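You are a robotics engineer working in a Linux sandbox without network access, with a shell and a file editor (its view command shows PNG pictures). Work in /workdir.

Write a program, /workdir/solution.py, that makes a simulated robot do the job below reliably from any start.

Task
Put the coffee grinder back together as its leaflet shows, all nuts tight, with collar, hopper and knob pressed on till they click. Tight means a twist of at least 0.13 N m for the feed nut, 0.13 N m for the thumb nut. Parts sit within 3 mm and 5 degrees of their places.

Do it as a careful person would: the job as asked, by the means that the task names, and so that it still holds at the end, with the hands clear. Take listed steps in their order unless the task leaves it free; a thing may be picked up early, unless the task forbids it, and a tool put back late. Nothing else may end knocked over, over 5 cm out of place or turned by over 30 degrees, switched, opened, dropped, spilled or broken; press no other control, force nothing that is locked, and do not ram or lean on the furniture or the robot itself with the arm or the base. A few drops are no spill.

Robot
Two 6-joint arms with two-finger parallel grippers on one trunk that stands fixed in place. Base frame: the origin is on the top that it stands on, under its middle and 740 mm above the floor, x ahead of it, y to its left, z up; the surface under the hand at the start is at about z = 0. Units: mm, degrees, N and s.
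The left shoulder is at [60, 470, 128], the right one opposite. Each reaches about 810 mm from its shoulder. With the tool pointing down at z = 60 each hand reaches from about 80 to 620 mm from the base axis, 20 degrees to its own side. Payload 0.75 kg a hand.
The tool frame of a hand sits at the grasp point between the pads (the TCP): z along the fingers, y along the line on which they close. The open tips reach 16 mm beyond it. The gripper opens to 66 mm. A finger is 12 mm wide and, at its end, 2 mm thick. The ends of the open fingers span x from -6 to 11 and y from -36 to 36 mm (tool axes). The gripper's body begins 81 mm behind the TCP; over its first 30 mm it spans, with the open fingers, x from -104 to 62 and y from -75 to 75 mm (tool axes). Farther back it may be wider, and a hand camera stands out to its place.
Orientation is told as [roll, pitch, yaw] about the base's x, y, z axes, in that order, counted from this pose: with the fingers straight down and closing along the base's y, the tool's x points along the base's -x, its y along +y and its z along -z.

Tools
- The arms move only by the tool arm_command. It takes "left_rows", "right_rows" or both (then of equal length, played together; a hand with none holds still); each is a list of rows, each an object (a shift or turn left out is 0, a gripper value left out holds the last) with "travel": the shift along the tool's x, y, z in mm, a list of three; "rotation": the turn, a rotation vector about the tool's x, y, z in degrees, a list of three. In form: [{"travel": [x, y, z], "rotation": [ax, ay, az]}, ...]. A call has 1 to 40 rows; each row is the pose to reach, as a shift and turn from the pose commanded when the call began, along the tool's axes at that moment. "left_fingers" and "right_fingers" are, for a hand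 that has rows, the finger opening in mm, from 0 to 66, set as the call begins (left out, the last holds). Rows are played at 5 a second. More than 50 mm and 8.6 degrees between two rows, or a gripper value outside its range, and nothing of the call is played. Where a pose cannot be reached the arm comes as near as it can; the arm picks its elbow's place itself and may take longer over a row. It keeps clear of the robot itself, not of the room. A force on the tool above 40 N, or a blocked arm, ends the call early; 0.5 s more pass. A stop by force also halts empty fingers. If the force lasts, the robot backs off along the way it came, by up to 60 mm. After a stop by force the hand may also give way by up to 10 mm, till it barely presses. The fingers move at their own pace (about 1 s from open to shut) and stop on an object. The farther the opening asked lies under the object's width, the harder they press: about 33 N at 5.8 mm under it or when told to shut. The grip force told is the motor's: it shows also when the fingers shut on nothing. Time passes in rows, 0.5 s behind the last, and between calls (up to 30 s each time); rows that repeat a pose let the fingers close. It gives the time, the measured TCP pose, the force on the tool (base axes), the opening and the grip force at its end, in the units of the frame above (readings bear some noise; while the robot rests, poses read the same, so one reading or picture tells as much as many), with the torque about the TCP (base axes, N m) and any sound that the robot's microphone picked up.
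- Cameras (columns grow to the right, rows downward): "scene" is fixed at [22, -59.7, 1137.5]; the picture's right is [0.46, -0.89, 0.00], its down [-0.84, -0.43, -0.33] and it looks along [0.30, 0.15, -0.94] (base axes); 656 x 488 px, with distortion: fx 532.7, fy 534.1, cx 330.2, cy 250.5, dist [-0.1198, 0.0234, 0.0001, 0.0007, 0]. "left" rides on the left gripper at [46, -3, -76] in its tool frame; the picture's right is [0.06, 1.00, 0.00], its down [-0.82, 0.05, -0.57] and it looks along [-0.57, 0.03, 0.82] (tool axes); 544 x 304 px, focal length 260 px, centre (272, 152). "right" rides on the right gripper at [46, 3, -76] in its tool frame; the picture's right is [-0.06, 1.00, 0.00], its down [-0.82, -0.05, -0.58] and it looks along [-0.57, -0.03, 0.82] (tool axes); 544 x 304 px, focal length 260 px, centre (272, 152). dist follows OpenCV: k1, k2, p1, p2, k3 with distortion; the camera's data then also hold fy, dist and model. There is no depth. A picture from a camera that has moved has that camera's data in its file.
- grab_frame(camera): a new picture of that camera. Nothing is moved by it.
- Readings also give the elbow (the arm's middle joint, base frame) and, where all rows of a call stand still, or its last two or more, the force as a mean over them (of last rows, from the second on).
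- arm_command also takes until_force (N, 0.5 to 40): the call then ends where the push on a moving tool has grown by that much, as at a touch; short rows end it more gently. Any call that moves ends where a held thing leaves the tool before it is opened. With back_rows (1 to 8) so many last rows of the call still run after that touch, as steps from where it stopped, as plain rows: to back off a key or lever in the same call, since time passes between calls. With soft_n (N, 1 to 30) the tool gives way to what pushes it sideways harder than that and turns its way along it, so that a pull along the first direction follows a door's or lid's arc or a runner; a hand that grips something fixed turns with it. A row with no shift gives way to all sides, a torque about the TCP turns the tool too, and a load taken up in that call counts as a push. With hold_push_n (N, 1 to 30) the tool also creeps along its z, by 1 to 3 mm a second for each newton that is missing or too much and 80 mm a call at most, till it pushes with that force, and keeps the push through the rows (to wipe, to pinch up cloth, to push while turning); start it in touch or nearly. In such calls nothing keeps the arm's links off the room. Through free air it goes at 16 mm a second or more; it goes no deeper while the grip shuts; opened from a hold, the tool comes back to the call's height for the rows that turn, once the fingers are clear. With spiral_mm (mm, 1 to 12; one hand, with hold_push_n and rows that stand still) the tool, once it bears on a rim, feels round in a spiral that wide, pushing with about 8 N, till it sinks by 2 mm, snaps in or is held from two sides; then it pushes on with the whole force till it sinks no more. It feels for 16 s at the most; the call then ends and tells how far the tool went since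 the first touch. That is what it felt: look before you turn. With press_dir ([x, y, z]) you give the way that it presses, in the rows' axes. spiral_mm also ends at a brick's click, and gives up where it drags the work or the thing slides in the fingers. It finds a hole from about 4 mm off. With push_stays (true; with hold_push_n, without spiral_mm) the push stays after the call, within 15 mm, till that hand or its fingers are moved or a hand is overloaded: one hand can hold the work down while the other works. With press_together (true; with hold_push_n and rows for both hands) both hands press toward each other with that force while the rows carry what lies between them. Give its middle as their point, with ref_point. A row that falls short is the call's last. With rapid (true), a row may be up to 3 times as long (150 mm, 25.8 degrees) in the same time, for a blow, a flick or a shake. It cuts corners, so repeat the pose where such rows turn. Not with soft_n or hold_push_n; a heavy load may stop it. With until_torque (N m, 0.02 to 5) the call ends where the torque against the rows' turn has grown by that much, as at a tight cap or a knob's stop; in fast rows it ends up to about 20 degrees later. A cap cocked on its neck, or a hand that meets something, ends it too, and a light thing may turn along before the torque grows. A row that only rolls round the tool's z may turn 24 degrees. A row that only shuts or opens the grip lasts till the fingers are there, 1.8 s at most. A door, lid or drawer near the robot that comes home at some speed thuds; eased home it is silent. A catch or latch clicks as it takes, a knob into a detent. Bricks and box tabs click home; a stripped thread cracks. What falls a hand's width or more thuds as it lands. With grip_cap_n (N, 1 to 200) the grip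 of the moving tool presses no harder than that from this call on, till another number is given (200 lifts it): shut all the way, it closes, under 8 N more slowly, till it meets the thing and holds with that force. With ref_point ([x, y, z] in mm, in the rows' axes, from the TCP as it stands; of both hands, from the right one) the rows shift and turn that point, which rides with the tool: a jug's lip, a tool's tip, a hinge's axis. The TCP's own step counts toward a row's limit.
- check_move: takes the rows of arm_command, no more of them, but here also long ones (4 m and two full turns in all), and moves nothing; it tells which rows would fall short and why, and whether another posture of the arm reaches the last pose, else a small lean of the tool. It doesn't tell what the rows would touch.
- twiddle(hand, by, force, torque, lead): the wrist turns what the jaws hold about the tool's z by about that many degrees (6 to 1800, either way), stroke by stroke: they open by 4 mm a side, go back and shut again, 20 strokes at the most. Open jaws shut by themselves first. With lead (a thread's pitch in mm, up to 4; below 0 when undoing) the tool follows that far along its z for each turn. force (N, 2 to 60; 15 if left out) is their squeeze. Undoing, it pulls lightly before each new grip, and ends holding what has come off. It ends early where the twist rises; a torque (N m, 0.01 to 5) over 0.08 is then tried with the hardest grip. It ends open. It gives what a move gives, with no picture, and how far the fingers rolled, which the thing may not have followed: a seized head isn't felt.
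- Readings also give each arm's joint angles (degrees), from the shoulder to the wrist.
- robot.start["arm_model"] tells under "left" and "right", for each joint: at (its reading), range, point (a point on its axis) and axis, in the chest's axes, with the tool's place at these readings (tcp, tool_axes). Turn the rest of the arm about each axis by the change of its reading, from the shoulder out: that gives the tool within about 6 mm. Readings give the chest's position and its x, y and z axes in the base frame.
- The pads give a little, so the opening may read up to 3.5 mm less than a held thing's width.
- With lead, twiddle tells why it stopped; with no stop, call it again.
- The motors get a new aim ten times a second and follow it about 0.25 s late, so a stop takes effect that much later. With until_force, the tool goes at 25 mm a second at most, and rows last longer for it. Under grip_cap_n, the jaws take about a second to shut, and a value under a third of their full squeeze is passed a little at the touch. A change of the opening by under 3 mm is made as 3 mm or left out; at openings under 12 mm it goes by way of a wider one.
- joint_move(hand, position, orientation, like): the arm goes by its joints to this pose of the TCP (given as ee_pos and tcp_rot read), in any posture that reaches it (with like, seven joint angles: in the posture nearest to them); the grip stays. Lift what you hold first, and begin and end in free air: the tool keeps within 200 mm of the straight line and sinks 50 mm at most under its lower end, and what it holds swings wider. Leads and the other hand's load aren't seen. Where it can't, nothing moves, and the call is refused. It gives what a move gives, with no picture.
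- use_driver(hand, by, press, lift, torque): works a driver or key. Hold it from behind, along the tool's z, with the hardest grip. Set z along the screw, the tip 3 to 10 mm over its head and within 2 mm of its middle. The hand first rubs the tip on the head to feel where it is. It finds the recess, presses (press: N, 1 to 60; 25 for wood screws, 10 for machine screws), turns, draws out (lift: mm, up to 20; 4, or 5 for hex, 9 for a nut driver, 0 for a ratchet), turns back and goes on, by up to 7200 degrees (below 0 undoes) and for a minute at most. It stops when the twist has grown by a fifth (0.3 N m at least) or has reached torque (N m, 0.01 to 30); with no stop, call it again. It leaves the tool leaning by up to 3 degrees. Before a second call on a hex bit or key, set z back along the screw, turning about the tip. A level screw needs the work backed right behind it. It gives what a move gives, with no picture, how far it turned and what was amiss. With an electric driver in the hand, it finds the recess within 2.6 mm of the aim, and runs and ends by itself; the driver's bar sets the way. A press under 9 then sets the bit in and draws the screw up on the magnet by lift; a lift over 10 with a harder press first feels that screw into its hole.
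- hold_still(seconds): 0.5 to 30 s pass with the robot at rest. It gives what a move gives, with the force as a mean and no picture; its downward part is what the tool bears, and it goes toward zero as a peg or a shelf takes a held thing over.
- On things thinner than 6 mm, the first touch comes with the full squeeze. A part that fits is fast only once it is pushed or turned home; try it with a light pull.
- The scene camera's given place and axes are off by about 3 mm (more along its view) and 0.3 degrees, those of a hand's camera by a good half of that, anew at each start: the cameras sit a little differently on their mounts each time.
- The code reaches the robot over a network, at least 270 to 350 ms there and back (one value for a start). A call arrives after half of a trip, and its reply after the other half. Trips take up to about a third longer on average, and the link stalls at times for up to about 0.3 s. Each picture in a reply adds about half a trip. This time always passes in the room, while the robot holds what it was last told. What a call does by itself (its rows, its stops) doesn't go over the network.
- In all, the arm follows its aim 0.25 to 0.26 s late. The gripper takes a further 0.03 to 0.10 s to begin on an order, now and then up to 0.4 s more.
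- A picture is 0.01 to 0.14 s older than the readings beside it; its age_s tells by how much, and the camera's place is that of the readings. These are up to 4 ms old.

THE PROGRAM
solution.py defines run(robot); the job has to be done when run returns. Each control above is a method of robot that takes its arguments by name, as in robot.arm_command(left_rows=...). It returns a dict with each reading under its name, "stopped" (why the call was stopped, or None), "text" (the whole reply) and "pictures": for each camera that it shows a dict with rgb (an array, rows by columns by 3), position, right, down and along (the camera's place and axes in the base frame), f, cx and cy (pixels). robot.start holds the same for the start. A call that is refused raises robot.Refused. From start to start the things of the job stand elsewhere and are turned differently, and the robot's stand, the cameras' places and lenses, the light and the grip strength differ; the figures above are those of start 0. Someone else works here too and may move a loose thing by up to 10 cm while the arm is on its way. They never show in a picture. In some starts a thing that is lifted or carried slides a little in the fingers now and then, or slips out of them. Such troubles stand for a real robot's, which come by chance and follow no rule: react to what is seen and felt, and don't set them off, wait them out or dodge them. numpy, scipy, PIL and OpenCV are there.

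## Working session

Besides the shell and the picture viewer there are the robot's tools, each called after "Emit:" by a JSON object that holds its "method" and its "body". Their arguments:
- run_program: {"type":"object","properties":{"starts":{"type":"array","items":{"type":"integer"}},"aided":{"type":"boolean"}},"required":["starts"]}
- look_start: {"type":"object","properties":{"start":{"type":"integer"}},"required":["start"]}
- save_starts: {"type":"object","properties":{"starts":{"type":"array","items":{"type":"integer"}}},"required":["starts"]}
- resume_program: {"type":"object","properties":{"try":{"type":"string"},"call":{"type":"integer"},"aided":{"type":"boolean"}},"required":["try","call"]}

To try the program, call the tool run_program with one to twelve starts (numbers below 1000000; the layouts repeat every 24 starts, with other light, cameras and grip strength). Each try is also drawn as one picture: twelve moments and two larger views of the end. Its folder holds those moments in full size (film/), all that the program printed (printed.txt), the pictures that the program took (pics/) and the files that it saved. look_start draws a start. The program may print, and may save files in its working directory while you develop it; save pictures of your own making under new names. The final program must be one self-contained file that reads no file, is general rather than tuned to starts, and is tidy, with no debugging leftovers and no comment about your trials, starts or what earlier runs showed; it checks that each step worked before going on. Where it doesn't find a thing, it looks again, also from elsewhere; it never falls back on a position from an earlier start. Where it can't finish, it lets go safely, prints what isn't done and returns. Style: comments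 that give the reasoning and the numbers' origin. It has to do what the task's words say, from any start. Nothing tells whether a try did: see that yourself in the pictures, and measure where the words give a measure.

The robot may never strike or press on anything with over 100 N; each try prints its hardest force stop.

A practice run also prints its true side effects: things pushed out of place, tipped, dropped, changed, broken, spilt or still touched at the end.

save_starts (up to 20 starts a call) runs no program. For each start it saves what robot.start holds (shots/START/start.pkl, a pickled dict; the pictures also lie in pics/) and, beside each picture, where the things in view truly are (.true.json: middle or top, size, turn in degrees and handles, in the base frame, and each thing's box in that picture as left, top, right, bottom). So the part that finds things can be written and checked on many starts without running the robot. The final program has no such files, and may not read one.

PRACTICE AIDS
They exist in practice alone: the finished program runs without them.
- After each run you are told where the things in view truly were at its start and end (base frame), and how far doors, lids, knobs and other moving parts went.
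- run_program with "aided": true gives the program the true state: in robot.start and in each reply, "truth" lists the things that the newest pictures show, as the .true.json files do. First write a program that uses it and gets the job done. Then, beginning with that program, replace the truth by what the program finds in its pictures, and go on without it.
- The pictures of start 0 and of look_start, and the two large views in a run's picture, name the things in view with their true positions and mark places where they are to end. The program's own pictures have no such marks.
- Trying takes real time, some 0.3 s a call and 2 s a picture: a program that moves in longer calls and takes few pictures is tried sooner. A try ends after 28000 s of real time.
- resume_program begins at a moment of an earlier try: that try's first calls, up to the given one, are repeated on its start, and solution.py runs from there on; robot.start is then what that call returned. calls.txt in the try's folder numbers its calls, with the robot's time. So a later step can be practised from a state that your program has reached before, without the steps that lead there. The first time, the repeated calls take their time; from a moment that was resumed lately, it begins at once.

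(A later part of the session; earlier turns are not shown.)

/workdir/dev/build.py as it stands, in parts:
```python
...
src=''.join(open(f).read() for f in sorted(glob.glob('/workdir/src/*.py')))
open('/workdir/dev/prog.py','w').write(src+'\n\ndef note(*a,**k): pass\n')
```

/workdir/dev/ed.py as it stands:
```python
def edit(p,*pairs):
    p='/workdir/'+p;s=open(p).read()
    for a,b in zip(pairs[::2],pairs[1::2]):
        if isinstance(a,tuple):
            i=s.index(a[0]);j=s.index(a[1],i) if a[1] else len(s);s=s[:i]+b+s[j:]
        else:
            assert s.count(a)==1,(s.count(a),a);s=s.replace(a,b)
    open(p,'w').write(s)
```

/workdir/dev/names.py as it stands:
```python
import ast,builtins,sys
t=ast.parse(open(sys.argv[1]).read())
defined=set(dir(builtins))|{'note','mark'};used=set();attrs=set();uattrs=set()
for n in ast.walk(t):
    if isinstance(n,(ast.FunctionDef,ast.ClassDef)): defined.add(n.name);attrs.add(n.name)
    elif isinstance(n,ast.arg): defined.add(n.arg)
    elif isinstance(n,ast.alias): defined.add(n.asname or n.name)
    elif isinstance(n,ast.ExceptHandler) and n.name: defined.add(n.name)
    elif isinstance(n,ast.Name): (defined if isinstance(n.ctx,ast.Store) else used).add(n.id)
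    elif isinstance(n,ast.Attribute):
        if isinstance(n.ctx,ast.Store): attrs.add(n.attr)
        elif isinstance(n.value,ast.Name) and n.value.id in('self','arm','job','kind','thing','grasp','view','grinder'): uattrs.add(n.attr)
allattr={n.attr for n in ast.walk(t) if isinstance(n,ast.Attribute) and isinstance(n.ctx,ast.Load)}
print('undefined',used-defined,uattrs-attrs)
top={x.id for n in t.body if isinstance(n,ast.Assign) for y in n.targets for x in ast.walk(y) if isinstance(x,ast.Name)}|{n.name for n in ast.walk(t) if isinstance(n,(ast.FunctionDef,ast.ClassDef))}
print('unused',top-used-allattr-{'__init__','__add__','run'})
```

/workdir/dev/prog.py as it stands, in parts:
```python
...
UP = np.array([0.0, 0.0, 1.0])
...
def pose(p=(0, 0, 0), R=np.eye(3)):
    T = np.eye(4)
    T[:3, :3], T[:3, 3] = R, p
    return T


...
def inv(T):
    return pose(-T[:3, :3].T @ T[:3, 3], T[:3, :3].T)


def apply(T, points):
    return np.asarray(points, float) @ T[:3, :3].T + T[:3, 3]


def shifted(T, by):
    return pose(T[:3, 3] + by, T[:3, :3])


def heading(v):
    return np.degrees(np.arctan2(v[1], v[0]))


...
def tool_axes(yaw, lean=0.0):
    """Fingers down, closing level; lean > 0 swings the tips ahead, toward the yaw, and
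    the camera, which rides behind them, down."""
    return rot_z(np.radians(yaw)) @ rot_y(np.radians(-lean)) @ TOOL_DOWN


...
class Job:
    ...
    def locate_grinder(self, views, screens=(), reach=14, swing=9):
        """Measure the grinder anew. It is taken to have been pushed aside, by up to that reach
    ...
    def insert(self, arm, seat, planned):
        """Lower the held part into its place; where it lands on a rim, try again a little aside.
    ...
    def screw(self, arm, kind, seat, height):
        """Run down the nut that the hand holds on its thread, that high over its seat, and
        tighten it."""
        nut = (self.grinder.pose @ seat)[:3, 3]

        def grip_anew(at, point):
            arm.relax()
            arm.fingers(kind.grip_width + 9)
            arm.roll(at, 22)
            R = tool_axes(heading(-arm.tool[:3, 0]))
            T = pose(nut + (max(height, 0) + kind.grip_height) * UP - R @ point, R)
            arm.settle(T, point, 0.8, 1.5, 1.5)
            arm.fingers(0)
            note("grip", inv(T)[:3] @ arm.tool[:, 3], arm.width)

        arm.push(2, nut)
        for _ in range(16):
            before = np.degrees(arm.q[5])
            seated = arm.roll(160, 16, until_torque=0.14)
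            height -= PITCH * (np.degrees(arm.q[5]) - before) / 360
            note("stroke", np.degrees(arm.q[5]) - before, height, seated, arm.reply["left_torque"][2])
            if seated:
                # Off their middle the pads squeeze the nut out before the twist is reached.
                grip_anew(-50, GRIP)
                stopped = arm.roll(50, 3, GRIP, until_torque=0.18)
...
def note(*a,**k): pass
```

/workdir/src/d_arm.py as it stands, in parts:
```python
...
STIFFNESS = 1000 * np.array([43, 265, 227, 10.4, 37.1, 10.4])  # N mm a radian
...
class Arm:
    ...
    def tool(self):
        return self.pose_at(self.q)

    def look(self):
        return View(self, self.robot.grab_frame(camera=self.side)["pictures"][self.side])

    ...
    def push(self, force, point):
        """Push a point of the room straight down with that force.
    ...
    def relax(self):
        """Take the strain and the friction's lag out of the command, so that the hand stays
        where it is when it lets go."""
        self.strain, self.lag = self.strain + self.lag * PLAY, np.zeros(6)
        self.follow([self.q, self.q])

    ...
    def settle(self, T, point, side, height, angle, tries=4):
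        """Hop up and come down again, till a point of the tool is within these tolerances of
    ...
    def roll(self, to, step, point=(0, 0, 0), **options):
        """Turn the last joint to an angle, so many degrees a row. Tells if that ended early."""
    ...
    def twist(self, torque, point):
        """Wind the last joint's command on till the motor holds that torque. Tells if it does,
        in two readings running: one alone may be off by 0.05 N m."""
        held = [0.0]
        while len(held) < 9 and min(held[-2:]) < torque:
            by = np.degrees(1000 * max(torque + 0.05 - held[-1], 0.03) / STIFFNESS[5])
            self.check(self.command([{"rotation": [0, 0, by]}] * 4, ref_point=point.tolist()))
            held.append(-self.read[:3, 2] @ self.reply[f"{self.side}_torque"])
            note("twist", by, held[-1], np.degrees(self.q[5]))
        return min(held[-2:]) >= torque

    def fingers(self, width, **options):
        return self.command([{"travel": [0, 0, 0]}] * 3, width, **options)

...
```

```bash
cd /workdir; cat src/e_shape.py src/g_find.py
```

```text
# -------------------------------------------------------------------- shapes


class Shape:
    """Turned pieces, each (x, y, outline): the outline's corners are (radius, height),
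    counter-clockwise. Straight edges, each a pair of ends, may be added, and a hue."""

    def __init__(self, *pieces, lines=(), hue=None):
        self.pieces, self.lines, self.hue = pieces, tuple(lines), hue
        faces, points, tangents, outward = [], [], [], []
        for x, y, outline in pieces:
            a = np.array(outline, float)
            b = np.roll(a, -1, axis=0)
            normals = unit((b - a)[:, ::-1] * [1, -1])
            faces += [(x, y, *p, *q, *n) for p, q, n in zip(a, b, normals) if p[0] or q[0]]
            for (radius, z), n in zip(a, unit(normals + np.roll(normals, 1, axis=0))):
                if radius:
                    t = np.linspace(0, 2 * np.pi, int(12 + 1.5 * radius), endpoint=False)
                    out = np.column_stack([np.cos(t), np.sin(t), 0 * t])
                    points.append([x, y, z] + radius * out)
                    tangents.append(np.cross(UP, out))
                    outward.append(n[0] * out + n[1] * UP)
        for a, b in np.array(self.lines, float).reshape(-1, 2, 3):
            t = np.linspace(0.08, 0.92, 2 + int(np.linalg.norm(b - a) / 7))
            points.append(a + np.outer(t, b - a))
            tangents.append(np.tile(unit(b - a), (len(t), 1)))
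            outward.append(np.tile(UP, (len(t), 1)))
        self.faces = np.array(faces)
        self.rims = tuple(np.vstack(rows) for rows in (points, tangents, outward))
        # Points inside the body, a little behind the middle of each face.
        self.body = np.array([[x, y, (z0 + z1) / 2 - nz] + ((r0 + r1) / 2 - nr) * level(a)
                              for x, y, r0, z0, r1, z1, nr, nz in faces
                              for a in np.arange(0, 360, 6000 / (1 + (r0 + r1) * np.hypot(
                                  r1 - r0, z1 - z0)) + 15)])
        self.radius = np.hypot(*self.rims[0][:, :2].T).max()
        self.height = self.rims[0][:, 2].max()

    def cylinders(self, T):
        """Upright cylinders round the shape as it stands: one for each outer face."""
        return [(*apply(T, [x, y, 0])[:2], max(r0, r1), T[2, 3] + z0, T[2, 3] + z1)
                for x, y, r0, z0, r1, z1, nr, _ in self.faces if nr > 0]

    def hits(self, starts, ends):
        """For each segment, the share of its length at which it first meets the shape
        (inf where it doesn't)."""
        x, y, r0, z0, r1, z1 = self.faces[:, :6].T
        # Every face is a cone; a flat one is given a hundredth of a millimetre of height.
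        rise = np.where(z1 == z0, 0.01, z1 - z0)
        slope = (r1 - r0) / rise
        starts = np.broadcast_to(starts, np.shape(ends))
        px, py, pz = starts[:, :1] - x, starts[:, 1:2] - y, starts[:, 2:] - z0
        dx, dy, dz = (ends - starts).T[:, :, None]
        r, dr = r0 + slope * pz, slope * dz
        a, b = dx ** 2 + dy ** 2 - dr ** 2, px * dx + py * dy - r * dr
        first = np.full(a.shape, np.inf)
        with np.errstate(invalid="ignore", divide="ignore"):
            root = np.sqrt(b ** 2 - a * (px ** 2 + py ** 2 - r ** 2))
            for t in ((-b - root) / a, (-b + root) / a):
                share = (pz + t * dz) / rise
                first = np.where((t > 0) & (t < 1) & (share >= 0) & (share <= 1) & (t < first),
                                 t, first)
        return first.min(1)

    def edges(self, eye):
        """Points and directions of the edges that show from there: rims and silhouettes."""
        points, tangents, outward = ([rows] for rows in self.rims)
        for x, y, r0, z0, r1, z1, nr, nz in self.faces[self.faces[:, 6] > 0.3]:
            # The silhouette lies where the face's normal is square to the line of sight.
            c = (r0 - nz * (eye[2] - z0) / nr) / np.hypot(eye[0] - x, eye[1] - y)
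            count = int(np.hypot(r1 - r0, z1 - z0) ** 0.7 / 1.5)
            if abs(c) < 1 and count:
                t = (np.arange(count)[:, None] + 0.5) / count
                for side in (-1, 1):
                    out = level(heading(eye[:2] - [x, y]) + side * np.degrees(np.arccos(c)))
                    along = (r1 - r0) * out + (z1 - z0) * UP
                    points.append([x, y, z0] + r0 * out + t * along)
                    tangents.append(np.tile(unit(along), (count, 1)))
                    outward.append(np.tile(nr * out + nz * UP, (count, 1)))
        points, tangents, outward = map(np.vstack, (points, tangents, outward))
        shows = np.isinf(self.hits(eye, points + 0.2 * outward))
        return points[shows], tangents[shows]


def rod(radius, bottom, top):
    return [(0, bottom), (radius, bottom), (radius, top), (0, top)]


def ring(bore, radius, bottom, top):
    return [(bore, bottom), (radius, bottom), (radius, top), (bore, top)]


# ------------------------------------------------------- shapes in pictures


def outline_in(view, shape, T, screens=()):
    """A posed shape's visible edge points, their pixels and their normals there.

    screens are other (shape, pose) that may stand in the way.
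    """
    points, tangents = shape.edges(apply(inv(T), view.eye))
    points, tangents = apply(T, points), tangents @ T[:3, :3].T
    uv, depth = view.project(points)
    keep = (depth > 30) & view.sees(uv)
    for other, at in screens:
        if keep.any():
            back = inv(at)
            near = points[keep] + 0.5 * unit(view.eye - points[keep])
            keep[keep] = np.isinf(other.hits(apply(back, view.eye), apply(back, near)))
    points, uv = points[keep], uv[keep]
    along = view.project(points + 0.1 * tangents[keep])[0] - uv
    return points, uv, unit(along[:, ::-1] * [-1, 1])


def agreement(view, shape, T, shifts, screens=()):
    """For each shift of a posed shape, how many of its edge points lie on a like-turned
    edge of the picture (clutter cancels out), and how many there are."""
    points, uv, normal = outline_in(view, shape, T, screens)
    if not len(uv):
        return np.zeros(len(shifts)), 0
    doubled = np.column_stack([normal[:, 0] ** 2 - normal[:, 1] ** 2, 2 * normal.prod(1)])
    pixels = view.project(points + shifts[:, None])[0]
    total = np.einsum("spk,pk->s", sample(view.grain, pixels), doubled)
    if shape.hue is not None:
        # Gleams and knurls make false edges, so the hue has to end at the contour, too.
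        back = inv(T) @ view.camera
        misses = [np.isinf(shape.hits(back[:3, 3], apply(back, 2000 * view.rays(uv + k * normal))))
                  for k in (-1.5, 1.5)]
        outward = misses[1] * 1.0 - misses[0]
        contour = outward != 0
        if contour.any():
            step = 1.5 * (normal * outward[:, None])[contour]
            inner, outer = (np.clip(sample(view.hue, pixels[:, contour] + k * step) @ shape.hue
                                    / (shape.hue @ shape.hue), 0, 1) for k in (-1, 1))
            total = (total + len(uv) * (inner - outer).mean(1)) / 2
    return total, len(uv)


def grid(reach, step, axes=np.eye(3)[:2]):
    """Shifts that fill a disc in the plane of two axes."""
    ticks = np.arange(-(reach // step), reach // step + 1) * step
    flat = np.array([(a, b) for a in ticks for b in ticks if np.hypot(a, b) <= reach])
    return flat @ axes


def search(shape, poses, views, shifts, screens=(), costs=0.0):
    """Of these poses, each with these shifts, the one that agrees best, and its score less
    the cost that is given for that pose and shift."""
    best = -np.inf, poses[0]
    for T, cost in zip(poses, np.broadcast_to(costs, (len(poses), len(shifts)))):
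        sums, counts = zip(*(agreement(view, shape, T, shifts, screens) for view in views))
        scores = sum(sums) / (sum(counts) + 10) - cost
        best = max(best, (scores.max(), shifted(T, shifts[scores.argmax()])), key=lambda b: b[0])
    return best[1], best[0]


def nearest_edges(view, uv, normal, reach):
    """How far along each normal the picture's edge lies, and how clear it is (0 to 1)."""
    steps = np.arange(-reach - 1, reach + 1.01, 0.5)
    across = uv[:, None] + normal[:, None] * steps[:, None]
    tangent = normal[:, None, ::-1] * [-1, 1]
    colours = sum(sample(view.smooth, across + k * tangent) for k in (-1.2, 0, 1.2)) / 3
    slope = np.linalg.norm(colours[:, 2:] - colours[:, :-2], axis=2)
    # Grain makes slopes of 2 or so; a clear edge has 6 and more, and more in bright light.
    clear = slope ** 2 / (slope ** 2 + (4 + 0.025 * colours[:, 1:-1].mean(2)) ** 2)
    peak = (slope[:, 1:-1] >= slope[:, :-2]) & (slope[:, 1:-1] > slope[:, 2:])
    merit = peak * (clear * slope ** 0.3)[:, 1:-1] * np.exp(-(steps[2:-2] / reach) ** 2)
    rows, k = np.arange(len(uv)), merit.argmax(1) + 1
    before, top, after = slope[rows, k - 1], slope[rows, k], slope[rows, k + 1]
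    fine = np.clip((after - before) / (4 * np.maximum(2 * top - before - after, 1e-6)), -0.3, 0.3)
    return steps[k + 1] + fine, clear[rows, k] * (merit.max(1) > 0)


def edge_rows(view, shape, T, reach, screens=()):
    """Per edge point: the pixels that it moves across its edge for each shift (mm) and
    turn (degrees) of the shape, how far off the picture's edge lies, and how clear it is."""
    points, uv, normal = outline_in(view, shape, T, screens)
    if not len(uv):
        return np.zeros((0, 8))
    pull = np.column_stack([((view.project(points + 0.1 * axis)[0] - uv) * normal).sum(1) / 0.1
                            for axis in np.eye(3)])
    return np.column_stack([pull, np.radians(np.cross(points - T[:3, 3], pull)),
                            *nearest_edges(view, uv, normal, reach)])


def normal_equations(J, miss, clear, reach, spread, x=0.0):
    """Least squares over edge points that plays down strays; x is the way gone so far.

    Neighbouring points err alike, so each counts as if it were a whole pixel unsure.
    """
    step = np.zeros(J.shape[1])
    for _ in range(4):
        weight = clear / (1 + ((miss - J @ step) / (0.4 * reach)) ** 2)
        H, g = J.T @ (J * weight[:, None]), J.T @ (weight * miss)
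        step = np.linalg.solve(H + np.diag(spread ** -2.0), g - x / spread ** 2)
    return H, g, step


def fit(shape, T, views, spread, screens=(), axes=np.eye(3), reaches=(4, 3, 2, 1.5, 1.5)):
    """Move a shape from pose T till its edges lie on those of the pictures.

    spread is how far it may be off, in shifts (mm) and turns (degrees) along axes.
    Returns the pose, the share of its edges that were found, and the error left in each
    of these six.
    """
    spread = np.maximum(spread, 1e-3)
    x, start = np.zeros(6), T
    for reach in reaches:
        rows = np.vstack([edge_rows(view, shape, T, reach, screens) for view in views])
        J, miss, clear = np.hstack([rows[:, :3] @ axes, rows[:, 3:6] @ axes]), *rows[:, 6:].T
        H, _, step = normal_equations(J, miss, clear, reach, spread, x)
        x += step
        T = pose(start[:3, 3] + axes @ x[:3], turn(axes @ x[3:]) @ start[:3, :3])
    share = (clear * (np.abs(miss - J @ step) < 0.9)).sum() / (len(miss) + 5)
    return T, share, np.sqrt(np.diag(np.linalg.inv(H + np.diag(spread ** -2.0))))

# ------------------------------------------------------------ finding things


class Thing:
    """A part somewhere in the room."""

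    def __init__(self, kind, T):
        self.kind, self.shape, self.pose = kind, kind.shape, T

    @property
    def middle(self):
        return apply(self.pose, [0, 0, self.shape.height / 2])

    @property
    def tilt(self):
        return angle_between(self.pose[:3, 2], UP)

    @property
    def screen(self):
        return self.shape, self.pose

    def overlaps(self, other):
        return (np.linalg.norm((self.middle - other.middle)[:2])
                < 0.8 * (self.shape.radius + other.shape.radius))

    def cylinders(self):
        """Upright cylinders round it."""
        if self.tilt < 10:
            return self.shape.cylinders(self.pose)
        points = apply(self.pose, self.shape.rims[0])
        return [(*self.middle[:2], np.hypot(*(points - self.middle)[:, :2].T).max(),
                 points[:, 2].min(), points[:, 2].max())]


class Grinder:
    """The base with what has been put on it; the parts' poses are in its own frame."""

    def __init__(self, T):
        self.pose, self.parts, self.shape = T, [], BASE

    @property
    def screen(self):
        return self.shape, self.pose

    def add(self, part):
        self.parts.append(part)
        x, y, z = part.pose[:3, 3]
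        pieces = [(x + dx, y + dy, np.add(outline, [0, z])) for dx, dy, outline in part.shape.pieces]
        self.shape = Shape(*self.shape.pieces, *pieces, lines=BASE.lines)

    def solids(self, T=None):
        T = self.pose if T is None else T
        cylinders = [(*apply(T, [x, y, 0])[:2], *rest) for x, y, *rest in BASE_CYLINDERS]
        for part in self.parts:
            if part.kind is HOPPER:  # the fingers go into it, so its wall is a ring of posts
                x, y, z = apply(T, part.pose[:3, 3])
                cylinders += [(x, y, 28, z + 15, z + 30)] + [
                    (*(x, y) + 28.4 * level(a)[:2], 2, z + 27, z + 59.5) for a in range(0, 360, 8)]
            else:
                cylinders += part.shape.cylinders(T @ part.pose)
        return Solids(cylinders, [(T @ pose(PLATE_MIDDLE), (*PLATE_HALF, PLATE_TOP))])


def resting(kind, where, tilt=0, yaw=0.0):
    """The pose of a part on the table with its middle over a point, its axis tilted by
    that much from upright toward the yaw."""
    T = pose(R=rot_z(np.radians(yaw)) @ rot_y(np.radians(tilt)))
    middle = apply(T, [0, 0, kind.shape.height / 2])
    return shifted(T, [where[0] - middle[0], where[1] - middle[1],
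                       -apply(T, kind.shape.rims[0])[:, 2].min()])


class TableMap:
    """The table seen from above, fused from many pictures: what sticks up or shines in one
    is outvoted by the others. It holds colours (over the table's own) and edge density."""

    CELL = 3.0

    def __init__(self, views):
        self.xs, self.ys = np.arange(-30, 700, self.CELL), np.arange(-480, 780, self.CELL)
        cells = np.stack(np.meshgrid(self.xs, self.ys, [6.0], indexing="ij"), -1)[:, :, 0]
        self.cells = cells
        layers = np.full((len(views), *cells.shape[:2], 4), np.nan, np.float32)
        for layer, view in zip(layers, views):
            uv, depth = view.project(cells)
            seen = (view.sees(uv.reshape(-1, 2), 4).reshape(depth.shape) & (depth > 50)
                    & (np.linalg.norm(cells - view.eye, axis=2) < 580))
            if seen.sum() > 50:
                colour = sample(view.smooth, uv)[seen]
                white = np.median(colour, 0)
                busy = cv2.GaussianBlur(np.linalg.norm(view.grain, axis=2), (0, 0), 2.5)
                layer[seen] = np.column_stack([colour / white, sample(busy, uv)[seen]])
        layers.sort(axis=0)
        self.count = np.isfinite(layers[..., 0]).sum(0)

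        def quantile(share):
            rank = (self.count * share).astype(int)[None, :, :, None]
            return np.nan_to_num(np.take_along_axis(layers, rank, 0)[0])

        r, g, b = np.log(quantile(0.5)[..., :3] + 0.05).transpose(2, 0, 1)
        self.bright, self.yellow, self.hue = (r + g + b) / 3, r - b, np.dstack([r - g, b - g])
        self.busy = quantile(0.3)[..., 3]

    def disc(self, radius):
        size = 2 * int(radius / self.CELL) + 1
        return cv2.getStructuringElement(cv2.MORPH_ELLIPSE, (size, size))

    def taken(self):
        """Cells with something on them: edges, and the small holes among these."""
        mask = (self.busy > 0.17).astype(np.uint8)
        _, labels, stats, _ = cv2.connectedComponentsWithStats(1 - mask, connectivity=4)
        return mask | (stats[labels, cv2.CC_STAT_AREA] * self.CELL ** 2 < 3000)

    def blobs(self, known):
        """Middles and radii of the round lumps in what is taken, outside the known solids."""
        cells = self.cells.reshape(-1, 3)
        free = known.gaps(np.column_stack([cells, np.full(len(cells), 6.0)])) > 0
        mask = self.taken() & free.reshape(self.busy.shape)
        depth = cv2.GaussianBlur(cv2.distanceTransform(mask.astype(np.uint8), cv2.DIST_L2, 5), (0, 0), 1)
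        peaks = np.argwhere((depth >= cv2.dilate(depth, self.disc(9))) & (depth > 1.2))
        found = []
        for i, j in sorted(peaks, key=lambda p: -depth[tuple(p)]):
            if all(np.linalg.norm(self.cells[i, j] - other) > 14 for other, _ in found):
                found.append((self.cells[i, j], (depth[i, j] + 0.5) * self.CELL))
        return found

    def room(self):
        """The tape's y, and what stands round the job's side of the table."""
        band = (self.xs > 200) & (self.xs < 480)
        tape = self.ys[np.convolve(np.median(self.yellow[band], 0), np.ones(6), "same").argmax()]
        # The left wall is brighter than the shadow at its foot.
        profile = np.median(self.bright[band], 0)
        wall = self.ys[((np.roll(profile, -4) - profile) * (self.ys > 480))[:-4].argmax()]
        # The leaflets' white feet share one line.
        white = (self.bright > 0.17) & (self.yellow < 0.4) & (self.ys < wall)
        row = ((np.roll(white, -3, 0) & ~white).sum(1) * (self.xs > 400))[:-6].argmax() + 2
        feet = cv2.morphologyEx(white[row + 1:row + 5].any(0).astype(np.uint8), cv2.MORPH_CLOSE,
                                np.ones((13, 1))).ravel()
        front = self.xs[row]
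        boxes = [(pose((300, wall + 100, 400)), (900, 100, 900)),
                 (pose((front + 295, 0, 400)), (100, 900, 900)),  # the back wall
                 (pose((550, tape - 370, 0)), (400, 300, 170))]  # the other job's things
        for a, b in np.flatnonzero(np.diff(np.r_[0, feet, 0])).reshape(-1, 2):
            if (b - a) * self.CELL > 75 or a == 0:
                # A leaflet is 300 mm tall and leans back by 30 degrees.
                foot = pose((front, (self.ys[a] + self.ys[b - 1]) / 2, 0), rot_y(np.radians(28)))
                boxes.append((foot @ pose((60, 0, 150)), (60, (b - a) * self.CELL / 2 + 6, 155)))
        return tape, Solids(STAND, boxes)

    def plate(self):
        """Middle and turn of the best dark oblong of the plate's size. Its border counts
        most, as the tower hides part of the rest."""
        mask = ((self.bright < -0.4) & (self.count > 1)).astype(np.float32)
        for shoulder in SHOULDER.values():
            mask[np.linalg.norm((self.cells - shoulder)[..., :2], axis=2) < 125] = 0
        ticks = np.arange(-45, 46) * self.CELL
        flat = np.stack(np.meshgrid(ticks, ticks, indexing="ij"), -1)
        best = -np.inf, None, None
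        for yaw in range(0, 180, 3):
            out = (np.abs(flat @ rot_z(np.radians(yaw))[:2, :2]) - PLATE_HALF).max(2)
            kernel = np.select([out < -15, out < 0, out < 15], [0.2, 1.0, -1.0])
            score = cv2.filter2D(mask, -1, kernel, borderType=cv2.BORDER_CONSTANT)
            best = max(best, (score.max(), self.cells.reshape(-1, 3)[score.argmax()], yaw),
                       key=lambda b: b[0])
        return best[1:]


def best_views(views, point, radius, screens, count):
    """The nearest pictures that show the place round a point."""
    ball = point + radius * np.vstack([np.eye(3)[:2], -np.eye(3)[:2], UP])
    ranked = []
    for view in views:
        uv, depth = view.project(ball)
        shows = view.sees(uv) & (depth > 40)
        for shape, T in screens:
            if shows.any():
                shows &= np.isinf(shape.hits(apply(inv(T), view.eye), apply(inv(T), ball)))
        if shows.sum() >= 3:
            ranked.append((np.linalg.norm(view.eye - point) / shows.sum(), view))
    return [view for _, view in sorted(ranked, key=lambda r: r[0])[:count]]


def off_colour(kind, T, views):
    """How far a part's pixels are from its colour; 1 is as far as light and gleam take them."""
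    colours = [np.ones((1, 3))]
    for view in views:
        uv, _ = view.project(apply(T, kind.shape.body))
        uv = uv[view.sees(uv)]
        if len(uv):
            colours.append(sample(view.smooth, uv[None])[0] / view.arm.white)
    r, g, b = np.log(np.vstack(colours) + 0.05).T
    off = np.median([r - g, b - g, (r + g + b) / 3], axis=1) - kind.colour
    return np.hypot(np.hypot(*off[:2]) / (0.04 + 0.25 * np.hypot(*kind.colour[:2])), off[2] / 0.4)


def find_base(table, views, shape):
    middle, yaw = table.plate()
    near = best_views(views, middle + 60 * UP, 70, (), 10)
    if not near:
        raise Failed("the grinder's base is not to be seen")
    poses = [upright(*middle[:2], 0, yaw + back + k) @ pose(-PLATE_MIDDLE)
             for back in (0, 180) for k in (-6, -3, 0, 3, 6)]
    T, score = search(shape, poses, near, grid(21, 3))
    if score < 0.2:
        raise Failed("the grinder's base is not to be seen")
    return fit(shape, T, near, (5, 5, 0, 0, 0, 2))[0]


def identify(kind, point, tilts, views, screens):
    """The best pose of such a part round a point, and how well edges and colour suit."""
    shape = kind.shape
    # The map is that of the table's level, so a tall thing's lump lies off its foot.
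    shifts = grid(8 + 0.3 * shape.height, 1.5 if shape.radius < 20 else 2)
    best = -np.inf, None
    for tilt in tilts:
        yaws = range(0, 360, 15) if tilt % 180 else [0] if kind.round else range(0, 120, 10)
        T, score = search(shape, [resting(kind, point, tilt, yaw) for yaw in yaws], views, shifts, screens)
        # Where the pictures leave doubt, a part rests as it was laid out.
        score -= 0.2 * max(off_colour(kind, T, views) - 1, 0) + 0.06 * (tilt != kind.usual_tilt)
        best = max(best, (score, T), key=lambda b: b[0])
    return best


def find_parts(table, lumps, wanted, known, views, screens, fallen):
    """Share the lumps out among the wanted kinds so that they match best in sum."""
    sites = []  # per place, each kind's (score, pose) there
    for point, radius in lumps:
        near = best_views(views, point + 5 * UP, 0.7 * radius, screens, 6)
        hues = table.hue[np.linalg.norm(table.cells - point, axis=2) < radius]
        for kind in dict.fromkeys(wanted) if near else ():
            shape = kind.shape
            # Blur and shadow make a lump about 8 mm wider than its thing.
            suits = fallen or abs(radius - 8 - shape.radius) < 7 + 0.25 * shape.height
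            if suits and (shape.hue is None or (hues @ shape.hue).max() > 0.15 * shape.hue @ shape.hue):
                score, T = identify(kind, point, kind.rests if fallen else [kind.usual_tilt], near, screens)
                if score > 0.25 and not any(map(Thing(kind, T).overlaps, known)):
                    sites.append((score, Thing(kind, T)))
    # Matches that overlap are rivals for one place, that of the best of them.
    places, scores, things = [], np.zeros((len(sites) + 1, len(wanted))), {}
    for score, thing in sorted(sites, key=lambda m: -m[0]):
        row = next((i for i, other in enumerate(places) if thing.overlaps(other)), len(places))
        if row == len(places):
            places.append(thing)
        for column, kind in enumerate(wanted):
            if kind is thing.kind and score > scores[row, column]:
                scores[row, column], things[row, column] = score, thing
    return [things[pair] for pair in zip(*linear_sum_assignment(-scores)) if pair in things]


def refine(arms, views, base, things):
    """Better the arms' errors, and the things' poses with them, from the edges of things
    whose shapes are known and which rest on the table."""
    items = [base] + things
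    own = len(ERROR_SPREAD)
    spread = np.tile(ERROR_SPREAD, len(arms))
    x = np.concatenate([arm.errors for arm in arms])
    for reach in (4, 3, 2, 1.5, 1.5):
        slopes = []
        for nudge in 1e-3 * np.eye(own):
            set_all_errors(arms, views, x + np.tile(nudge, len(arms)))
            slopes.append([view.camera for view in views])
        set_all_errors(arms, views, x)
        # The unknowns: the errors, then each thing's shift in x and y and its turn about z.
        H = np.diag(np.r_[spread, np.full(3 * len(items), 20.0)] ** -2.0)
        g = np.r_[-x / spread ** 2, np.zeros(3 * len(items))]
        for view, nudged in zip(views, np.swapaxes(slopes, 0, 1)):
            moves = nudged @ inv(view.camera)
            first = own * arms.index(view.arm)
            for k, item in enumerate(items):
                at = item.pose[:3, 3]
                if np.linalg.norm(view.eye - at) > 480:
                    continue
                rows = edge_rows(view, item.shape, item.pose, reach, [base.screen] if k else [])
                if len(rows) < 15 or rows[:, 7].mean() < 0.4:
                    continue
                h, b, _ = normal_equations(rows[:, :6], *rows[:, 6:].T, reach, np.repeat([1.5, 0.3], 3))
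                # However sharp, a picture is no surer than the arm's pose: 0.3 mm, 0.08 degrees.
                damp = np.linalg.inv(np.eye(6) / 3 + h * np.repeat([0.3, 0.08], 3) ** 2)
                h, b = damp @ h, damp @ b
                M = np.zeros((6, len(g)))
                M[:3, first:first + own] = -(moves[:, :3] @ np.r_[at, 1] - at).T / 1e-3
                M[3:, first:first + own] = -turn_of(moves[:, :3, :3]).T / 1e-3
                M[[0, 1, 5], len(x) + 3 * k + np.arange(3)] = 1
                weight = 1 / (1 + b @ np.linalg.solve(h + 0.01 * np.eye(6), b) / 12)
                H += weight * M.T @ h @ M
                g += weight * M.T @ b
        step = np.linalg.solve(H, g)
        x = x + step[:len(x)]
        for item, (dx, dy, yaw) in zip(items, step[len(x):].reshape(-1, 3)):
            item.pose = pose(item.pose[:3, 3] + [dx, dy, 0], turn(yaw * UP) @ item.pose[:3, :3])
    set_all_errors(arms, views, x)
```

```bash
cd /workdir; cat src/b_camera.py; cat /tmp/t2.py; python /tmp/t2.py 034_start1
```

```text
# ------------------------------------------------------------------- cameras

# The corners of one finger in the tool frame, y counted from its pad, triangulated from
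# hand pictures at several openings: the tip's two corners, points farther back on the
# two long edges, and the bulge on the camera's side.
TIP_NEAR, TIP_FAR = np.array([8.75, 0.07, 17.1]), np.array([-1.35, -0.13, 16.0])
BACK_NEAR, BACK_FAR = np.array([15.1, 18.5, -18.9]), np.array([-23.6, 6.1, -43.9])
FINGER_HULLS = (
    np.array([TIP_NEAR, TIP_FAR, BACK_FAR, (24, 18, -41), (26, 6, -46), (-26, 20, -46)]),
    np.array([(24, 18, -41), (27.4, 24, -46), (26.4, 6, -46), (30, 23, -57), (28, 6, -60),
              (20, 26, -69), (20, 6, -69), BACK_FAR]))


def finger_points(points, width, side):
    """Points of one finger (side is -1 or 1) in the tool frame at an opening."""
    return (points + [0, width / 2, 0]) * [1, side, 1]


class View:
    """A hand camera's picture. Its poses follow the arm's calibration as that improves."""

    def __init__(self, arm, picture):
        self.arm = arm
        self.rgb = np.asarray(picture["rgb"])
        self.f = picture["f"]
        # Array indices count pixel middles, the told centre counts pixel corners.
        self.centre = np.array([picture["cx"], picture["cy"]]) - 0.5
        self.q, self.width = arm.q.copy(), arm.width
        # The arm may have crept a little since its last reading.
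        self.creep = inv(forward(arm.side, self.q)) @ camera_pose(picture) @ inv(arm.told_mount)
        self.update()
        self.free = self.finger_mask()

    def update(self):
        self.tool = self.arm.pose_at(self.q) @ self.creep
        self.camera = self.tool @ self.arm.mount
        self.eye = self.camera[:3, 3]

    def smooth(self):
        return cv2.GaussianBlur(self.rgb.astype(np.float32), (0, 0), 0.6)

    def hue(self):
        """Each pixel's redness and blueness, as logarithms over the table's."""
        logs = np.log(self.smooth / self.arm.white + 0.05).astype(np.float32)
        return logs[..., ::2] - logs[..., 1:2]

    def grain(self):
        """Each pixel's edge direction, with its angle doubled, as long as the edge is clear."""
        gx, gy = (cv2.Sobel(self.smooth, -1, *d, scale=1 / 8) for d in ((1, 0), (0, 1)))
        xx, yy, xy = (cv2.GaussianBlur((a * b).sum(2), (0, 0), 0.7)
                      for a, b in ((gx, gx), (gy, gy), (gx, gy)))
        floor = (3 + 0.025 * self.smooth.mean(2)) ** 2
        return np.dstack([xx - yy, 2 * xy]) * (self.free / (xx + yy + floor))[..., None]

    def project(self, points, camera=None):
        """Pixels and depths of points."""
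        camera = self.camera if camera is None else camera
        c = (points - camera[:3, 3]) @ camera[:3, :3]
        return c[..., :2] / np.maximum(c[..., 2:], 1.0) * self.f + self.centre, c[..., 2]

    def rays(self, pixels):
        """Directions in the camera's own axes."""
        n = (np.asarray(pixels, float) - self.centre) / self.f
        return unit(np.concatenate([n, np.ones_like(n[..., :1])], -1))

    def finger_mask(self):
        """1 where no finger is in the way, with 3 px to spare."""
        mask = np.ones(self.rgb.shape[:2], np.uint8)
        for side, hull in itertools.product((-1, 1), FINGER_HULLS):
            uv, _ = self.project(finger_points(hull, self.width, side), self.arm.mount)
            cv2.fillConvexPoly(mask, cv2.convexHull(np.round(uv).astype(np.int32)), 0)
        return cv2.erode(mask, np.ones((7, 7), np.uint8))

    def sees(self, uv, border=2):
        """Which pixels lie in the picture and clear of the fingers."""
        rows, cols = self.free.shape
        u, v = np.round(np.clip(uv, -1, cols)).astype(int).T
        inside = (u >= border) & (u < cols - border) & (v >= border) & (v < rows - border)
        return inside & (self.free[np.clip(v, 0, rows - 1), np.clip(u, 0, cols - 1)] > 0)


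def camera_pose(picture):
    u, _, vt = np.linalg.svd(np.array([picture[k] for k in ("right", "down", "along")], float).T)
    return pose(picture["position"], u @ vt)


def sample(image, uv):
    """Bilinear values at an array of pixels (rows of points)."""
    uv = np.asarray(uv, np.float32)
    return cv2.remap(image, uv[..., 0], uv[..., 1], cv2.INTER_LINEAR,
                     borderMode=cv2.BORDER_REPLICATE)


# --------------------------------------------------------------- calibration
# The fingertips truly lie up to 6 degrees from where they are read. The error is steady,
# so it can be found from what the pictures share. An arm's errors, each with the spread
# that is to be expected: six joint offsets (degrees); the camera's shift from where the
# fingers put it (mm) and its turn; the shift and the tilt of the arm's own stand.
ERROR_SPREAD = np.array([1.0] * 3 + [3.0] * 3 + [0.4] * 3 + [0.2] * 3 + [2.0] * 3 + [0.4] * 2)


def seat_camera(arm, views):
    """Find where the camera sits on its gripper from the fingers' outline.

    The fingers are alike in every picture and the background is not, so the mean
    picture shows their edges alone.
    """
    grey = cv2.GaussianBlur(np.mean([v.rgb.mean(2) for v in views], 0).astype(np.float32),
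                            (0, 0), 0.7)
    view = views[0]
    edges = ((TIP_NEAR, BACK_NEAR, np.linspace(0.08, 0.8, 14)),
             (TIP_NEAR, TIP_FAR, np.linspace(0.2, 0.8, 5)),
             (TIP_FAR, BACK_FAR, np.linspace(0.05, 0.85, 16)))
    points = np.vstack([finger_points(a + np.outer(t, b - a), view.width, side)
                        for side in (-1, 1) for a, b, t in edges])
    along = np.vstack([np.tile((b - a) * [1, side, 1], (len(t), 1))
                       for side in (-1, 1) for a, b, t in edges])

    def pixels(shift, nudge=0.0):
        return view.project(points + nudge * along, shifted(arm.told_mount, shift))[0]

    shift = np.zeros(3)
    for reach in (20, 10, 5, 3):
        uv = pixels(shift)
        normal = unit((pixels(shift, 0.01) - uv)[:, ::-1] * [-1, 1])
        steps = np.arange(-reach, reach + 0.01, 0.25)
        slope = np.abs(np.gradient(sample(grey, uv[:, None] + normal[:, None] * steps[:, None]),
                                   axis=1))
        found = uv + normal * steps[slope.argmax(1), None]
        shift = least_squares(lambda s: ((pixels(s) - found) * normal).sum(1), shift,
                              loss="cauchy", f_scale=reach / 8).x
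    arm.camera_seat = shifted(arm.told_mount, shift)
    arm.set_errors(arm.errors)
    for view in views:
        view.free = view.finger_mask()


def set_all_errors(arms, views, errors):
    for arm, own in zip(arms, errors.reshape(len(arms), -1)):
        arm.set_errors(own.copy())
    for view in views:
        view.update()


def matched_rays(views):
    """For features found in two pictures: the pictures' numbers and the two rays."""
    sift = cv2.SIFT_create(500, contrastThreshold=0.015)
    found = []
    for view in views:
        keys, codes = sift.detectAndCompute(cv2.cvtColor(view.rgb, cv2.COLOR_RGB2GRAY),
                                            cv2.erode(view.free, np.ones((9, 9), np.uint8)))
        if len(keys) < 2:
            found.append(None)
            continue
        # SIFT's doubled picture puts its points a quarter pixel too far.
        found.append((view.rays(np.array([k.pt for k in keys]) - 0.25), unit(np.sqrt(codes))))
    first, second, rays_a, rays_b = [], [], [], []
    for i, j in itertools.combinations([k for k, f in enumerate(found) if f], 2):
        gap = np.sqrt(np.maximum(2 - 2 * found[i][1] @ found[j][1].T, 0))
        best, two = gap.argmin(1), np.partition(gap, 1, axis=1)
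        # Lowe's ratio test, both ways; 40 a pair keep the busy leaflets from ruling.
        good = np.flatnonzero((two[:, 0] < 0.8 * two[:, 1])
                              & (gap.argmin(0)[best] == np.arange(len(best))))
        good = good[np.argsort(two[good, 0] / two[good, 1])[:40]]
        first += [i] * len(good)
        second += [j] * len(good)
        rays_a += list(found[i][0][good])
        rays_b += list(found[j][0][best[good]])
    return np.array(first), np.array(second), np.array(rays_a), np.array(rays_b)


def calibrate(arms, views):
    """Set the arms' errors so that the rays of matched features meet.

    Returns the points where they meet.
    """
    first, second, rays_a, rays_b = matched_rays(views)
    spread = np.tile(ERROR_SPREAD, len(arms))

    def meet(x):
        set_all_errors(arms, views, x)
        cameras = np.array([view.camera for view in views])
        a = np.einsum("nij,nj->ni", cameras[first, :3, :3], rays_a)
        b = np.einsum("nij,nj->ni", cameras[second, :3, :3], rays_b)
        baseline = cameras[second, :3, 3] - cameras[first, :3, 3]
        # Each ray's angle to the plane through the baseline and the other ray, in pixels.
        across_a, across_b = np.cross(baseline, a), np.cross(baseline, b)
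        miss = (across_a * b).sum(1) / np.sqrt((across_a ** 2 + across_b ** 2).sum(1) + 1)
        normal = np.cross(a, b)
        depth = (across_b * normal).sum(1) / ((normal ** 2).sum(1) + 1e-9)
        return miss * views[0].f, cameras[first, :3, 3] + a * depth[:, None], depth

    x = np.zeros(len(spread))
    # The tolerance narrows from what 6 degrees make to the features' own scatter.
    for tolerance in (20, 12, 8, 5, 3, 2, 1.4, 1, 0.7, 0.5, 0.5, 0.5):
        miss, points, depth = meet(x)
        weight = (depth > 60) * (points[:, 2] > -30 - 5 * tolerance) / (
            1 + (miss / tolerance) ** 2) ** 2 / tolerance ** 2
        J = np.array([(meet(x + 1e-3 * e)[0] - miss) / 1e-3 for e in np.eye(len(x))]).T
        x -= np.linalg.solve(J.T @ (J * weight[:, None]) + np.diag(spread ** -2),
                             J.T @ (weight * miss) + x / spread ** 2)
    miss, points, depth = meet(x)
    good = (np.abs(miss) < 1) & (depth > 60)
    return points[good]
import glob,numpy as np,re,sys
for d in sorted(glob.glob(sys.argv[1]+'_*')):
    on=False
    for l in open(d+'/log.txt'):
        w=l.split()
        if w[1]=='rests' and 'nut' in l: s=f'{d[9:]} {w[2]} {w[4]}|';on=True
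        elif on and w[1]=='grip': s+=' '+','.join(x.strip('[]') for x in w[2:4])
        elif on and w[1]=='stroke' and w[4]=='True': s+=f' S{w[3]}'
        elif on and w[1]=='twist': s+=f' t{w[3][1:]}'
        elif on and w[1]=='grinder' and 'screw' not in l: print(s,'| moved',*w[4:8]);on=False
```

```bash
cd /workdir; python /tmp/t2.py runs/034 | cut -c1-260; grep -n "twist\|tighten\|stroke\|grip" runs/034_start1/log.txt | sed -n 1,45p
```

```text
start0 feed 7.04| -0.6,1.0 0.3,1.0 0.4,1.1 0.5,1.1 -0.3,1.0 -0.3,1.0 -0.4,1.0 S0.34 1.4,-0.4 t.09 t.22 t.16 t.26 t.17 t.21 t.22 | moved [-0.4 0.1 0.2] 0.15
start0 thumb 5.79| -0.7,1.1 0.1,0.7 -0.4,0.7 0.0,0.8 0.2,0.7 0.8,0.7 0.7,1.0 S-0.89 -0.2,-0.2 t.23 t.19 | moved [0.1 -0.0 0.2] 0.41
start0 thumb 5.65| -0.1,0.6 0.4,0.6 0.3,0.6 0.2,0.6 0.1,0.8 -0.2,0.6 -0.3,0.7 S-1.00 0.1,-0.6 t.24 t.16 t.18 t.27 t.21 | moved [-0.4 0.3 -0.1] -0.19
start0 thumb 5.43| 1.1,0.7 0.2,0.4 0.8,0.5 -0.1,0.6 -0.1,0.8 0.3,0.6 -0.1,0.8 S-1.23 0.2,-0.3 t.17 t.21 t.20 | moved [0.1 -0.1 -0.3] -0.01
start1 feed 7.06| 0.9,-0.0 0.8,0.3 -0.2,0.1 -0.1,0.3 0.4,0.1 -0.2,0.2 0.1,-0.0 S0.36 -0.6,-0.3 t.12 t.22 t.19 | moved [0.1 0.3 -0.1] -0.23
start1 thumb 5.93| 0.3,-0.0 0.3,0.1 -0.6,0.2 0.3,0.1 -0.4,-0.1 -0.4,-0.0 0.2,-0.2 S-0.75 0.3,-0.2 t.08 t.27 t.22 | moved [-0.2 0.2 0.2] -0.64
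start1 thumb 5.19| -0.8,0.4 -0.6,-0.1 -0.1,-0.4 -0.0,-0.5 -0.7,-1.4 -1.1,-2.7 -0.3,-4.1 S-1.47 -1.8,4.2 t.24 t.16 t.19 t.25 | moved [4.0 5.1 0.1] -0.22
start1 thumb 5.37| -0.5,-0.1 -0.2,0.1 -0.3,0.0 -0.7,-0.1 0.2,0.1 0.0,-0.1 -0.3,0.1 S-1.31 0.2,-0.0 t.21 t.18 t.26 t.16 t.30 t.22 | moved [-0.1 0.4 -0.4] -0.15
start11 feed 5.71| -0.4,0.4 -1.1,0.2 -0.4,0.3 0.4,0.2 0.3,0.1 -0.6,0.2 -0.7,0.0 S-1.03 0.7,0.6 t.07 t.29 t.24 | moved [0.1 0.0 -0.2] -0.10
start11 thumb 4.26| 0.2,0.3 -0.1,0.8 0.2,0.9 0.3,0.8 0.6,0.7 -0.1,0.9 -0.4,0.7 S-2.40 0.4,0.9 t.15 t.16 t.24 t.19 | moved [-0.1 -0.1 -0.1] -0.08
start11 thumb 4.84| 0.5,0.6 -0.4,-0.5 -1.2,-1.0 -0.3,-1.4 -0.4,-2.3 -1.5,-3.7 -0.9,-4.1 | moved [0.5 -0.6 0.2] -0.04
start18 feed 6.75| 0.5,-0.8 -0.7,-1.0 -0.2,-1.0 -0.2,-0.8 -0.4,-1.0 -0.2,-0.8 0.2,-0.8 S0.06 -1.0,1.0 t.11 t.18 t.24 t.18 t.19 t.25 | moved [1.4 1.9 -0.4] 1.60
start18 thumb 4.24| 0.5,1.2 0.4,0.9 0.2,1.1 -0.8,1.0 0.1,-0.2 -1.0,-0.2 -0.7,-0.9 S-2.39 0.9,0.8 t.12 t.23 t.16 t.26 t.18 t.30 t.20 | moved [0.6 1.1 0.1] 1.29
start18 thumb 4.92| 1.0,1.0 0.6,1.0 -0.5,0.9 0.1,1.2 0.1,1.1 0.3,0.9 0.1,1.2 S-1.74 0.6,-0.8 t.26 t.17 t.19 t.31 | moved [0.1 0.9 0.4] 0.54
start2 feed 6.48| 0.1,1.0 -0.3,0.9 -0.3,1.1 -0.0,0.9 0.6,1.1 0.1,1.0 -0.1,1.0 S-0.28 -0.2,0.5 t.12 t.25 t.17 t.22 t.19 t.16 t.26 t.16 -0.1,1.0 S-0.31 -0.4,0.3 t.19 t.16 t.22 t.19 t.26 t.18 t.16 t.29 0.4,0.8 S-0.35 -0.4,0.7 t.19 t.15 t.31 t.22 | moved [-0.2 -0.
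start2 thumb 5.10| 0.5,1.0 -0.1,1.3 -0.3,1.3 -0.0,1.2 -0.2,1.2 -0.2,1.2 0.3,1.2 S-1.60 -0.2,0.3 t.17 t.17 t.20 t.16 t.32 t.20 | moved [0.1 -0.3 -0.5] -0.57
start2 thumb 5.70| -0.0,1.1 0.7,1.2 0.1,1.2 0.4,1.0 -0.7,-0.8 -0.4,-1.4 0.3,-1.3 S-0.97 -0.9,2.3 t.23 t.22 | moved [1.9 2.6 -0.1] 0.25
start2 thumb 5.39| 0.6,0.8 -0.2,0.8 -0.0,1.1 -0.1,0.9 -0.6,0.9 -0.4,0.8 0.2,0.9 S-1.25 -0.0,0.6 t.21 t.20 | moved [-0.3 0.1 0.0] 0.11
start5 feed 6.39| -0.3,0.6 -0.4,0.7 0.6,0.8 -0.0,0.8 0.2,0.6 0.6,0.9 0.4,0.8 S-0.34 0.7,-0.2 t.14 t.21 t.18 t.21 t.16 t.22 t.20 | moved [0.0 0.2 -0.0] -0.03
start5 thumb 4.76| -0.5,0.4 0.0,0.5 -0.6,0.6 -0.7,-0.0 -0.1,0.2 -0.5,0.1 0.1,-0.0 S-1.90 0.6,0.1 t.22 t.20 | moved [0.5 0.3 0.6] 0.40
start5 thumb 6.04| -0.3,0.7 -0.4,0.3 -0.6,0.3 -0.6,0.3 0.3,0.1 -0.2,0.2 0.8,0.5 S-0.62 0.2,0.2 t.22 t.16 t.22 t.20 | moved [-0.3 1.1 0.6] 0.28
start5 thumb 5.29| 0.3,0.3 -0.5,0.3 -0.3,0.3 -0.6,0.1 0.2,0.3 0.1,0.3 0.0,0.4 S-1.37 0.6,-0.4 t.20 t.17 t.24 t.18 t.30 t.21 | moved [0.2 -0.1 0.4] -0.07
start7 feed 6.51| 0.8,1.6 -0.3,1.5 -0.3,2.1 0.1,1.9 0.5,1.8 0.4,1.9 -0.4,2.1 S-0.25 0.4,-1.4 t.16 t.21 t.15 t.19 t.22 t.21 | moved [-2.0 -0.6 0.7] -1.43
start8 feed 6.70| -0.8,-0.3 -0.5,-0.4 -0.4,-0.3 0.2,-0.2 -0.1,-0.3 -0.1,-0.3 -0.2,-0.2 S-0.05 0.1,0.2 t.13 t.26 t.23 | moved [-0.4 0.1 0.2] -0.03
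112:233 stroke 156.76 6.58 False 0.03
113:241 grip [0.9 -0.0 1.2] 17.40
114:242 stroke 318.71 5.61 False -0.01
115:246 grip [0.8 0.3 -1.1] 17.40
116:247 stroke 319.47 4.63 False 0.01
117:253 grip [-0.2 0.1 0.6] 17.70
118:254 stroke 319.37 3.66 False 0.08
119:262 grip [-0.1 0.3 2.7] 18.00
120:263 stroke 318.53 2.69 False 0.04
121:269 grip [0.4 0.1 -0.2] 17.70
122:270 stroke 319.12 1.71 False 0.00
123:276 grip [-0.2 0.2 1.6] 18.00
124:277 stroke 319.01 0.74 False 0.02
125:281 grip [0.1 -0.0 -0.4] 18.00
126:282 stroke 123.90 0.36 True -0.17
127:290 grip [-0.6 -0.3 0.2] 18.00
128:291 tighten 17.53 True -0.16
129:292 twist 1.32 0.12 -32.46
130:293 twist 0.65 0.22 -32.26
131:294 twist 0.17 0.19 -31.86
237:452 stroke 137.52 5.51 False 0.03
238:460 grip [0.3 -0.0 -0.5] 18.00
239:461 stroke 319.09 4.53 False 0.04
240:466 grip [0.3 0.1 1.4] 18.00
241:467 stroke 318.93 3.56 False 0.03
242:471 grip [-0.6 0.2 -0.9] 17.70
243:472 stroke 318.75 2.58 False -0.01
244:476 grip [0.3 0.1 -1.1] 18.00
245:477 stroke 319.43 1.61 False 0.07
246:481 grip [-0.4 -0.1 -1.0] 18.00
247:482 stroke 319.01 0.63 False 0.05
248:490 grip [-0.4 -0.0 5.2] 18.00
249:491 stroke 318.38 -0.34 False 0.02
250:496 grip [0.2 -0.2 1.2] 18.30
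251:497 stroke 135.82 -0.75 True -0.20
252:505 grip [0.3 -0.2 0.8] 17.70
253:506 tighten 1.64 True -0.07
254:507 twist 1.32 0.08 -48.46
255:508 twist 0.89 0.27 -47.96
256:509 twist 0.17 0.22 -47.67
287:566 stroke 177.45 4.65 False 0.04
288:572 grip [-0.8 0.4 0.9] 18.00
289:573 stroke 318.60 3.68 False 0.03
290:580 grip [-0.6 -0.1 0.4] 18.00
291:581 stroke 318.79 2.70 False 0.00
```

```bash
cd /workdir; grep -n -A12 "grip \[-0.9 -4.1" runs/034_start11/log.txt | cut -c1-200; cat > /tmp/e.py <<'EOF'
import sys; sys.path.insert(0,'/workdir/dev')
from ed import edit
edit('src/i_job.py',
('        nut = (self.grinder.pose @ seat)[:3, 3]\n\n        def grip_anew','        for _ in range(16):'),
'''
        def grip_anew(at, point):
            arm.relax()
            arm.fingers(kind.grip_width + 9)
            arm.roll(at, 22)
            # The base creeps under the strokes, and the more so the farther off the grip is.
            nut = shifted(seat, max(height, 0) * UP)
            self.locate_grinder([arm.look()], [(kind.shape, self.grinder.pose @ nut)])
            R = tool_axes(heading(-arm.tool[:3, 0]))
            T = pose(apply(self.grinder.pose @ nut, kind.grip_height * UP) - R @ point, R)
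            arm.settle(T, point, 0.8, 1.5, 1.5)
            arm.fingers(0)
            note("grip", inv(T)[:3] @ arm.tool[:, 3], arm.width)

        arm.push(2, (self.grinder.pose @ seat)[:3, 3])
''')
edit('src/d_arm.py',
'by = np.degrees(1000 * max(torque + 0.05 - held[-1], 0.03) / STIFFNESS[5])',
'by = np.degrees(1000 * max(torque + 0.1 - held[-1], 0.1) / STIFFNESS[5])')
EOF
python /tmp/e.py; python dev/build.py; python dev/names.py dev/prog.py; cat dev/t_plan2.py
```

```text
289:615 grip [-0.9 -4.1 -1.2] 18.00
290-616 MISHAP stopped in row 8 (left hand): the held thing left the tool; the commanded pose is now the measured one
291-681 MARK again
292-687 grinder 0.70 0.69 [0.5 -0.6 0.2] -0.04 [0.0 0.0 0.1 0.1] 0.68
293-687 inspect thumb nut 0.60 0.66 1.11 [0.2 -0.3 -0.7] 0.60 TRUE [3.9 -5.5 0.5] tilt 0
294-694 MARK touch
295-696 stroke 61.15 2.71 True -0.19
296-703 grip [-0.0 1.2 0.7] 17.80
297-704 tighten 6.53 True -0.08
298-705 twist 1.32 0.18 -43.37
299-706 twist 0.34 0.16 -43.17
300-707 twist 0.44 0.19 -43.07
301-708 twist 0.26 0.24 -42.57
undefined set() {'CELL'}
unused set()
from dbg import *
import glob
offline()
job,_=resume('032_start7',551)
for s in map(int,sys.argv[1:]):
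    d=json.load(open(glob.glob(f'/workdir/shots/{s}/pics/*scene*.true.json')[0]))
    d=d if isinstance(d,list) else d.get('things',d)
    o=[o for o in d if 'base' in o['name']][0]
    yaw=o['yaw']-90;t=np.array(o['centre'],float)-33*level(yaw)
    job.grinder=Grinder(upright(*t[:2],0,yaw));job.loose=[];t0=time.time();out=[s,t[:2].round(),int(wrap(yaw)),int(farthest_stud(job.grinder.pose))]
    for a in job.arms: a.carry(None)
    if farthest_stud(job.grinder.pose)>EASY_REACH:
        tool,shift,sw,bl=job.plan_slide();job.grinder.pose=shifted(job.grinder.pose,shift);out+=[shift[:2].round()]
    for kind,seat in STEPS:
      if kind in (HOPPER,GUARD,LID,BRUSH,KNOB,SPOUT,CUP):
        o=kind.name.split()[-1][:4]+':'
        for arm in job.arms if seat[0,3]>50 else job.arms[:1]:
            solids=job.solids();goal=job.grinder.pose@seat;res=[]
            for lean in (0,12,-12,24,-24,36,-36,45,54):
                g=Grasp(Thing(kind,resting(kind,(330,400))),0,lean,kind.grip_height,kind.grip_width)
                m,sp=best_spin(arm,goal,g.hold,range(0,360,10),functools.partial(way_in,kind,job.grinder),solids,min(66,g.width+4))
                res.append((m-.1*abs(lean),m,lean))
            r=max(res);o+=(f'{r[1]:.0f}/{r[2]}' if r[1]>-99 else 'X')+'|'
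        out.append(o[:-1].ljust(16 if seat[0,3]>50 else 9))
      job.grinder.add(Thing(kind,seat))
    print(*out,flush=True)
```

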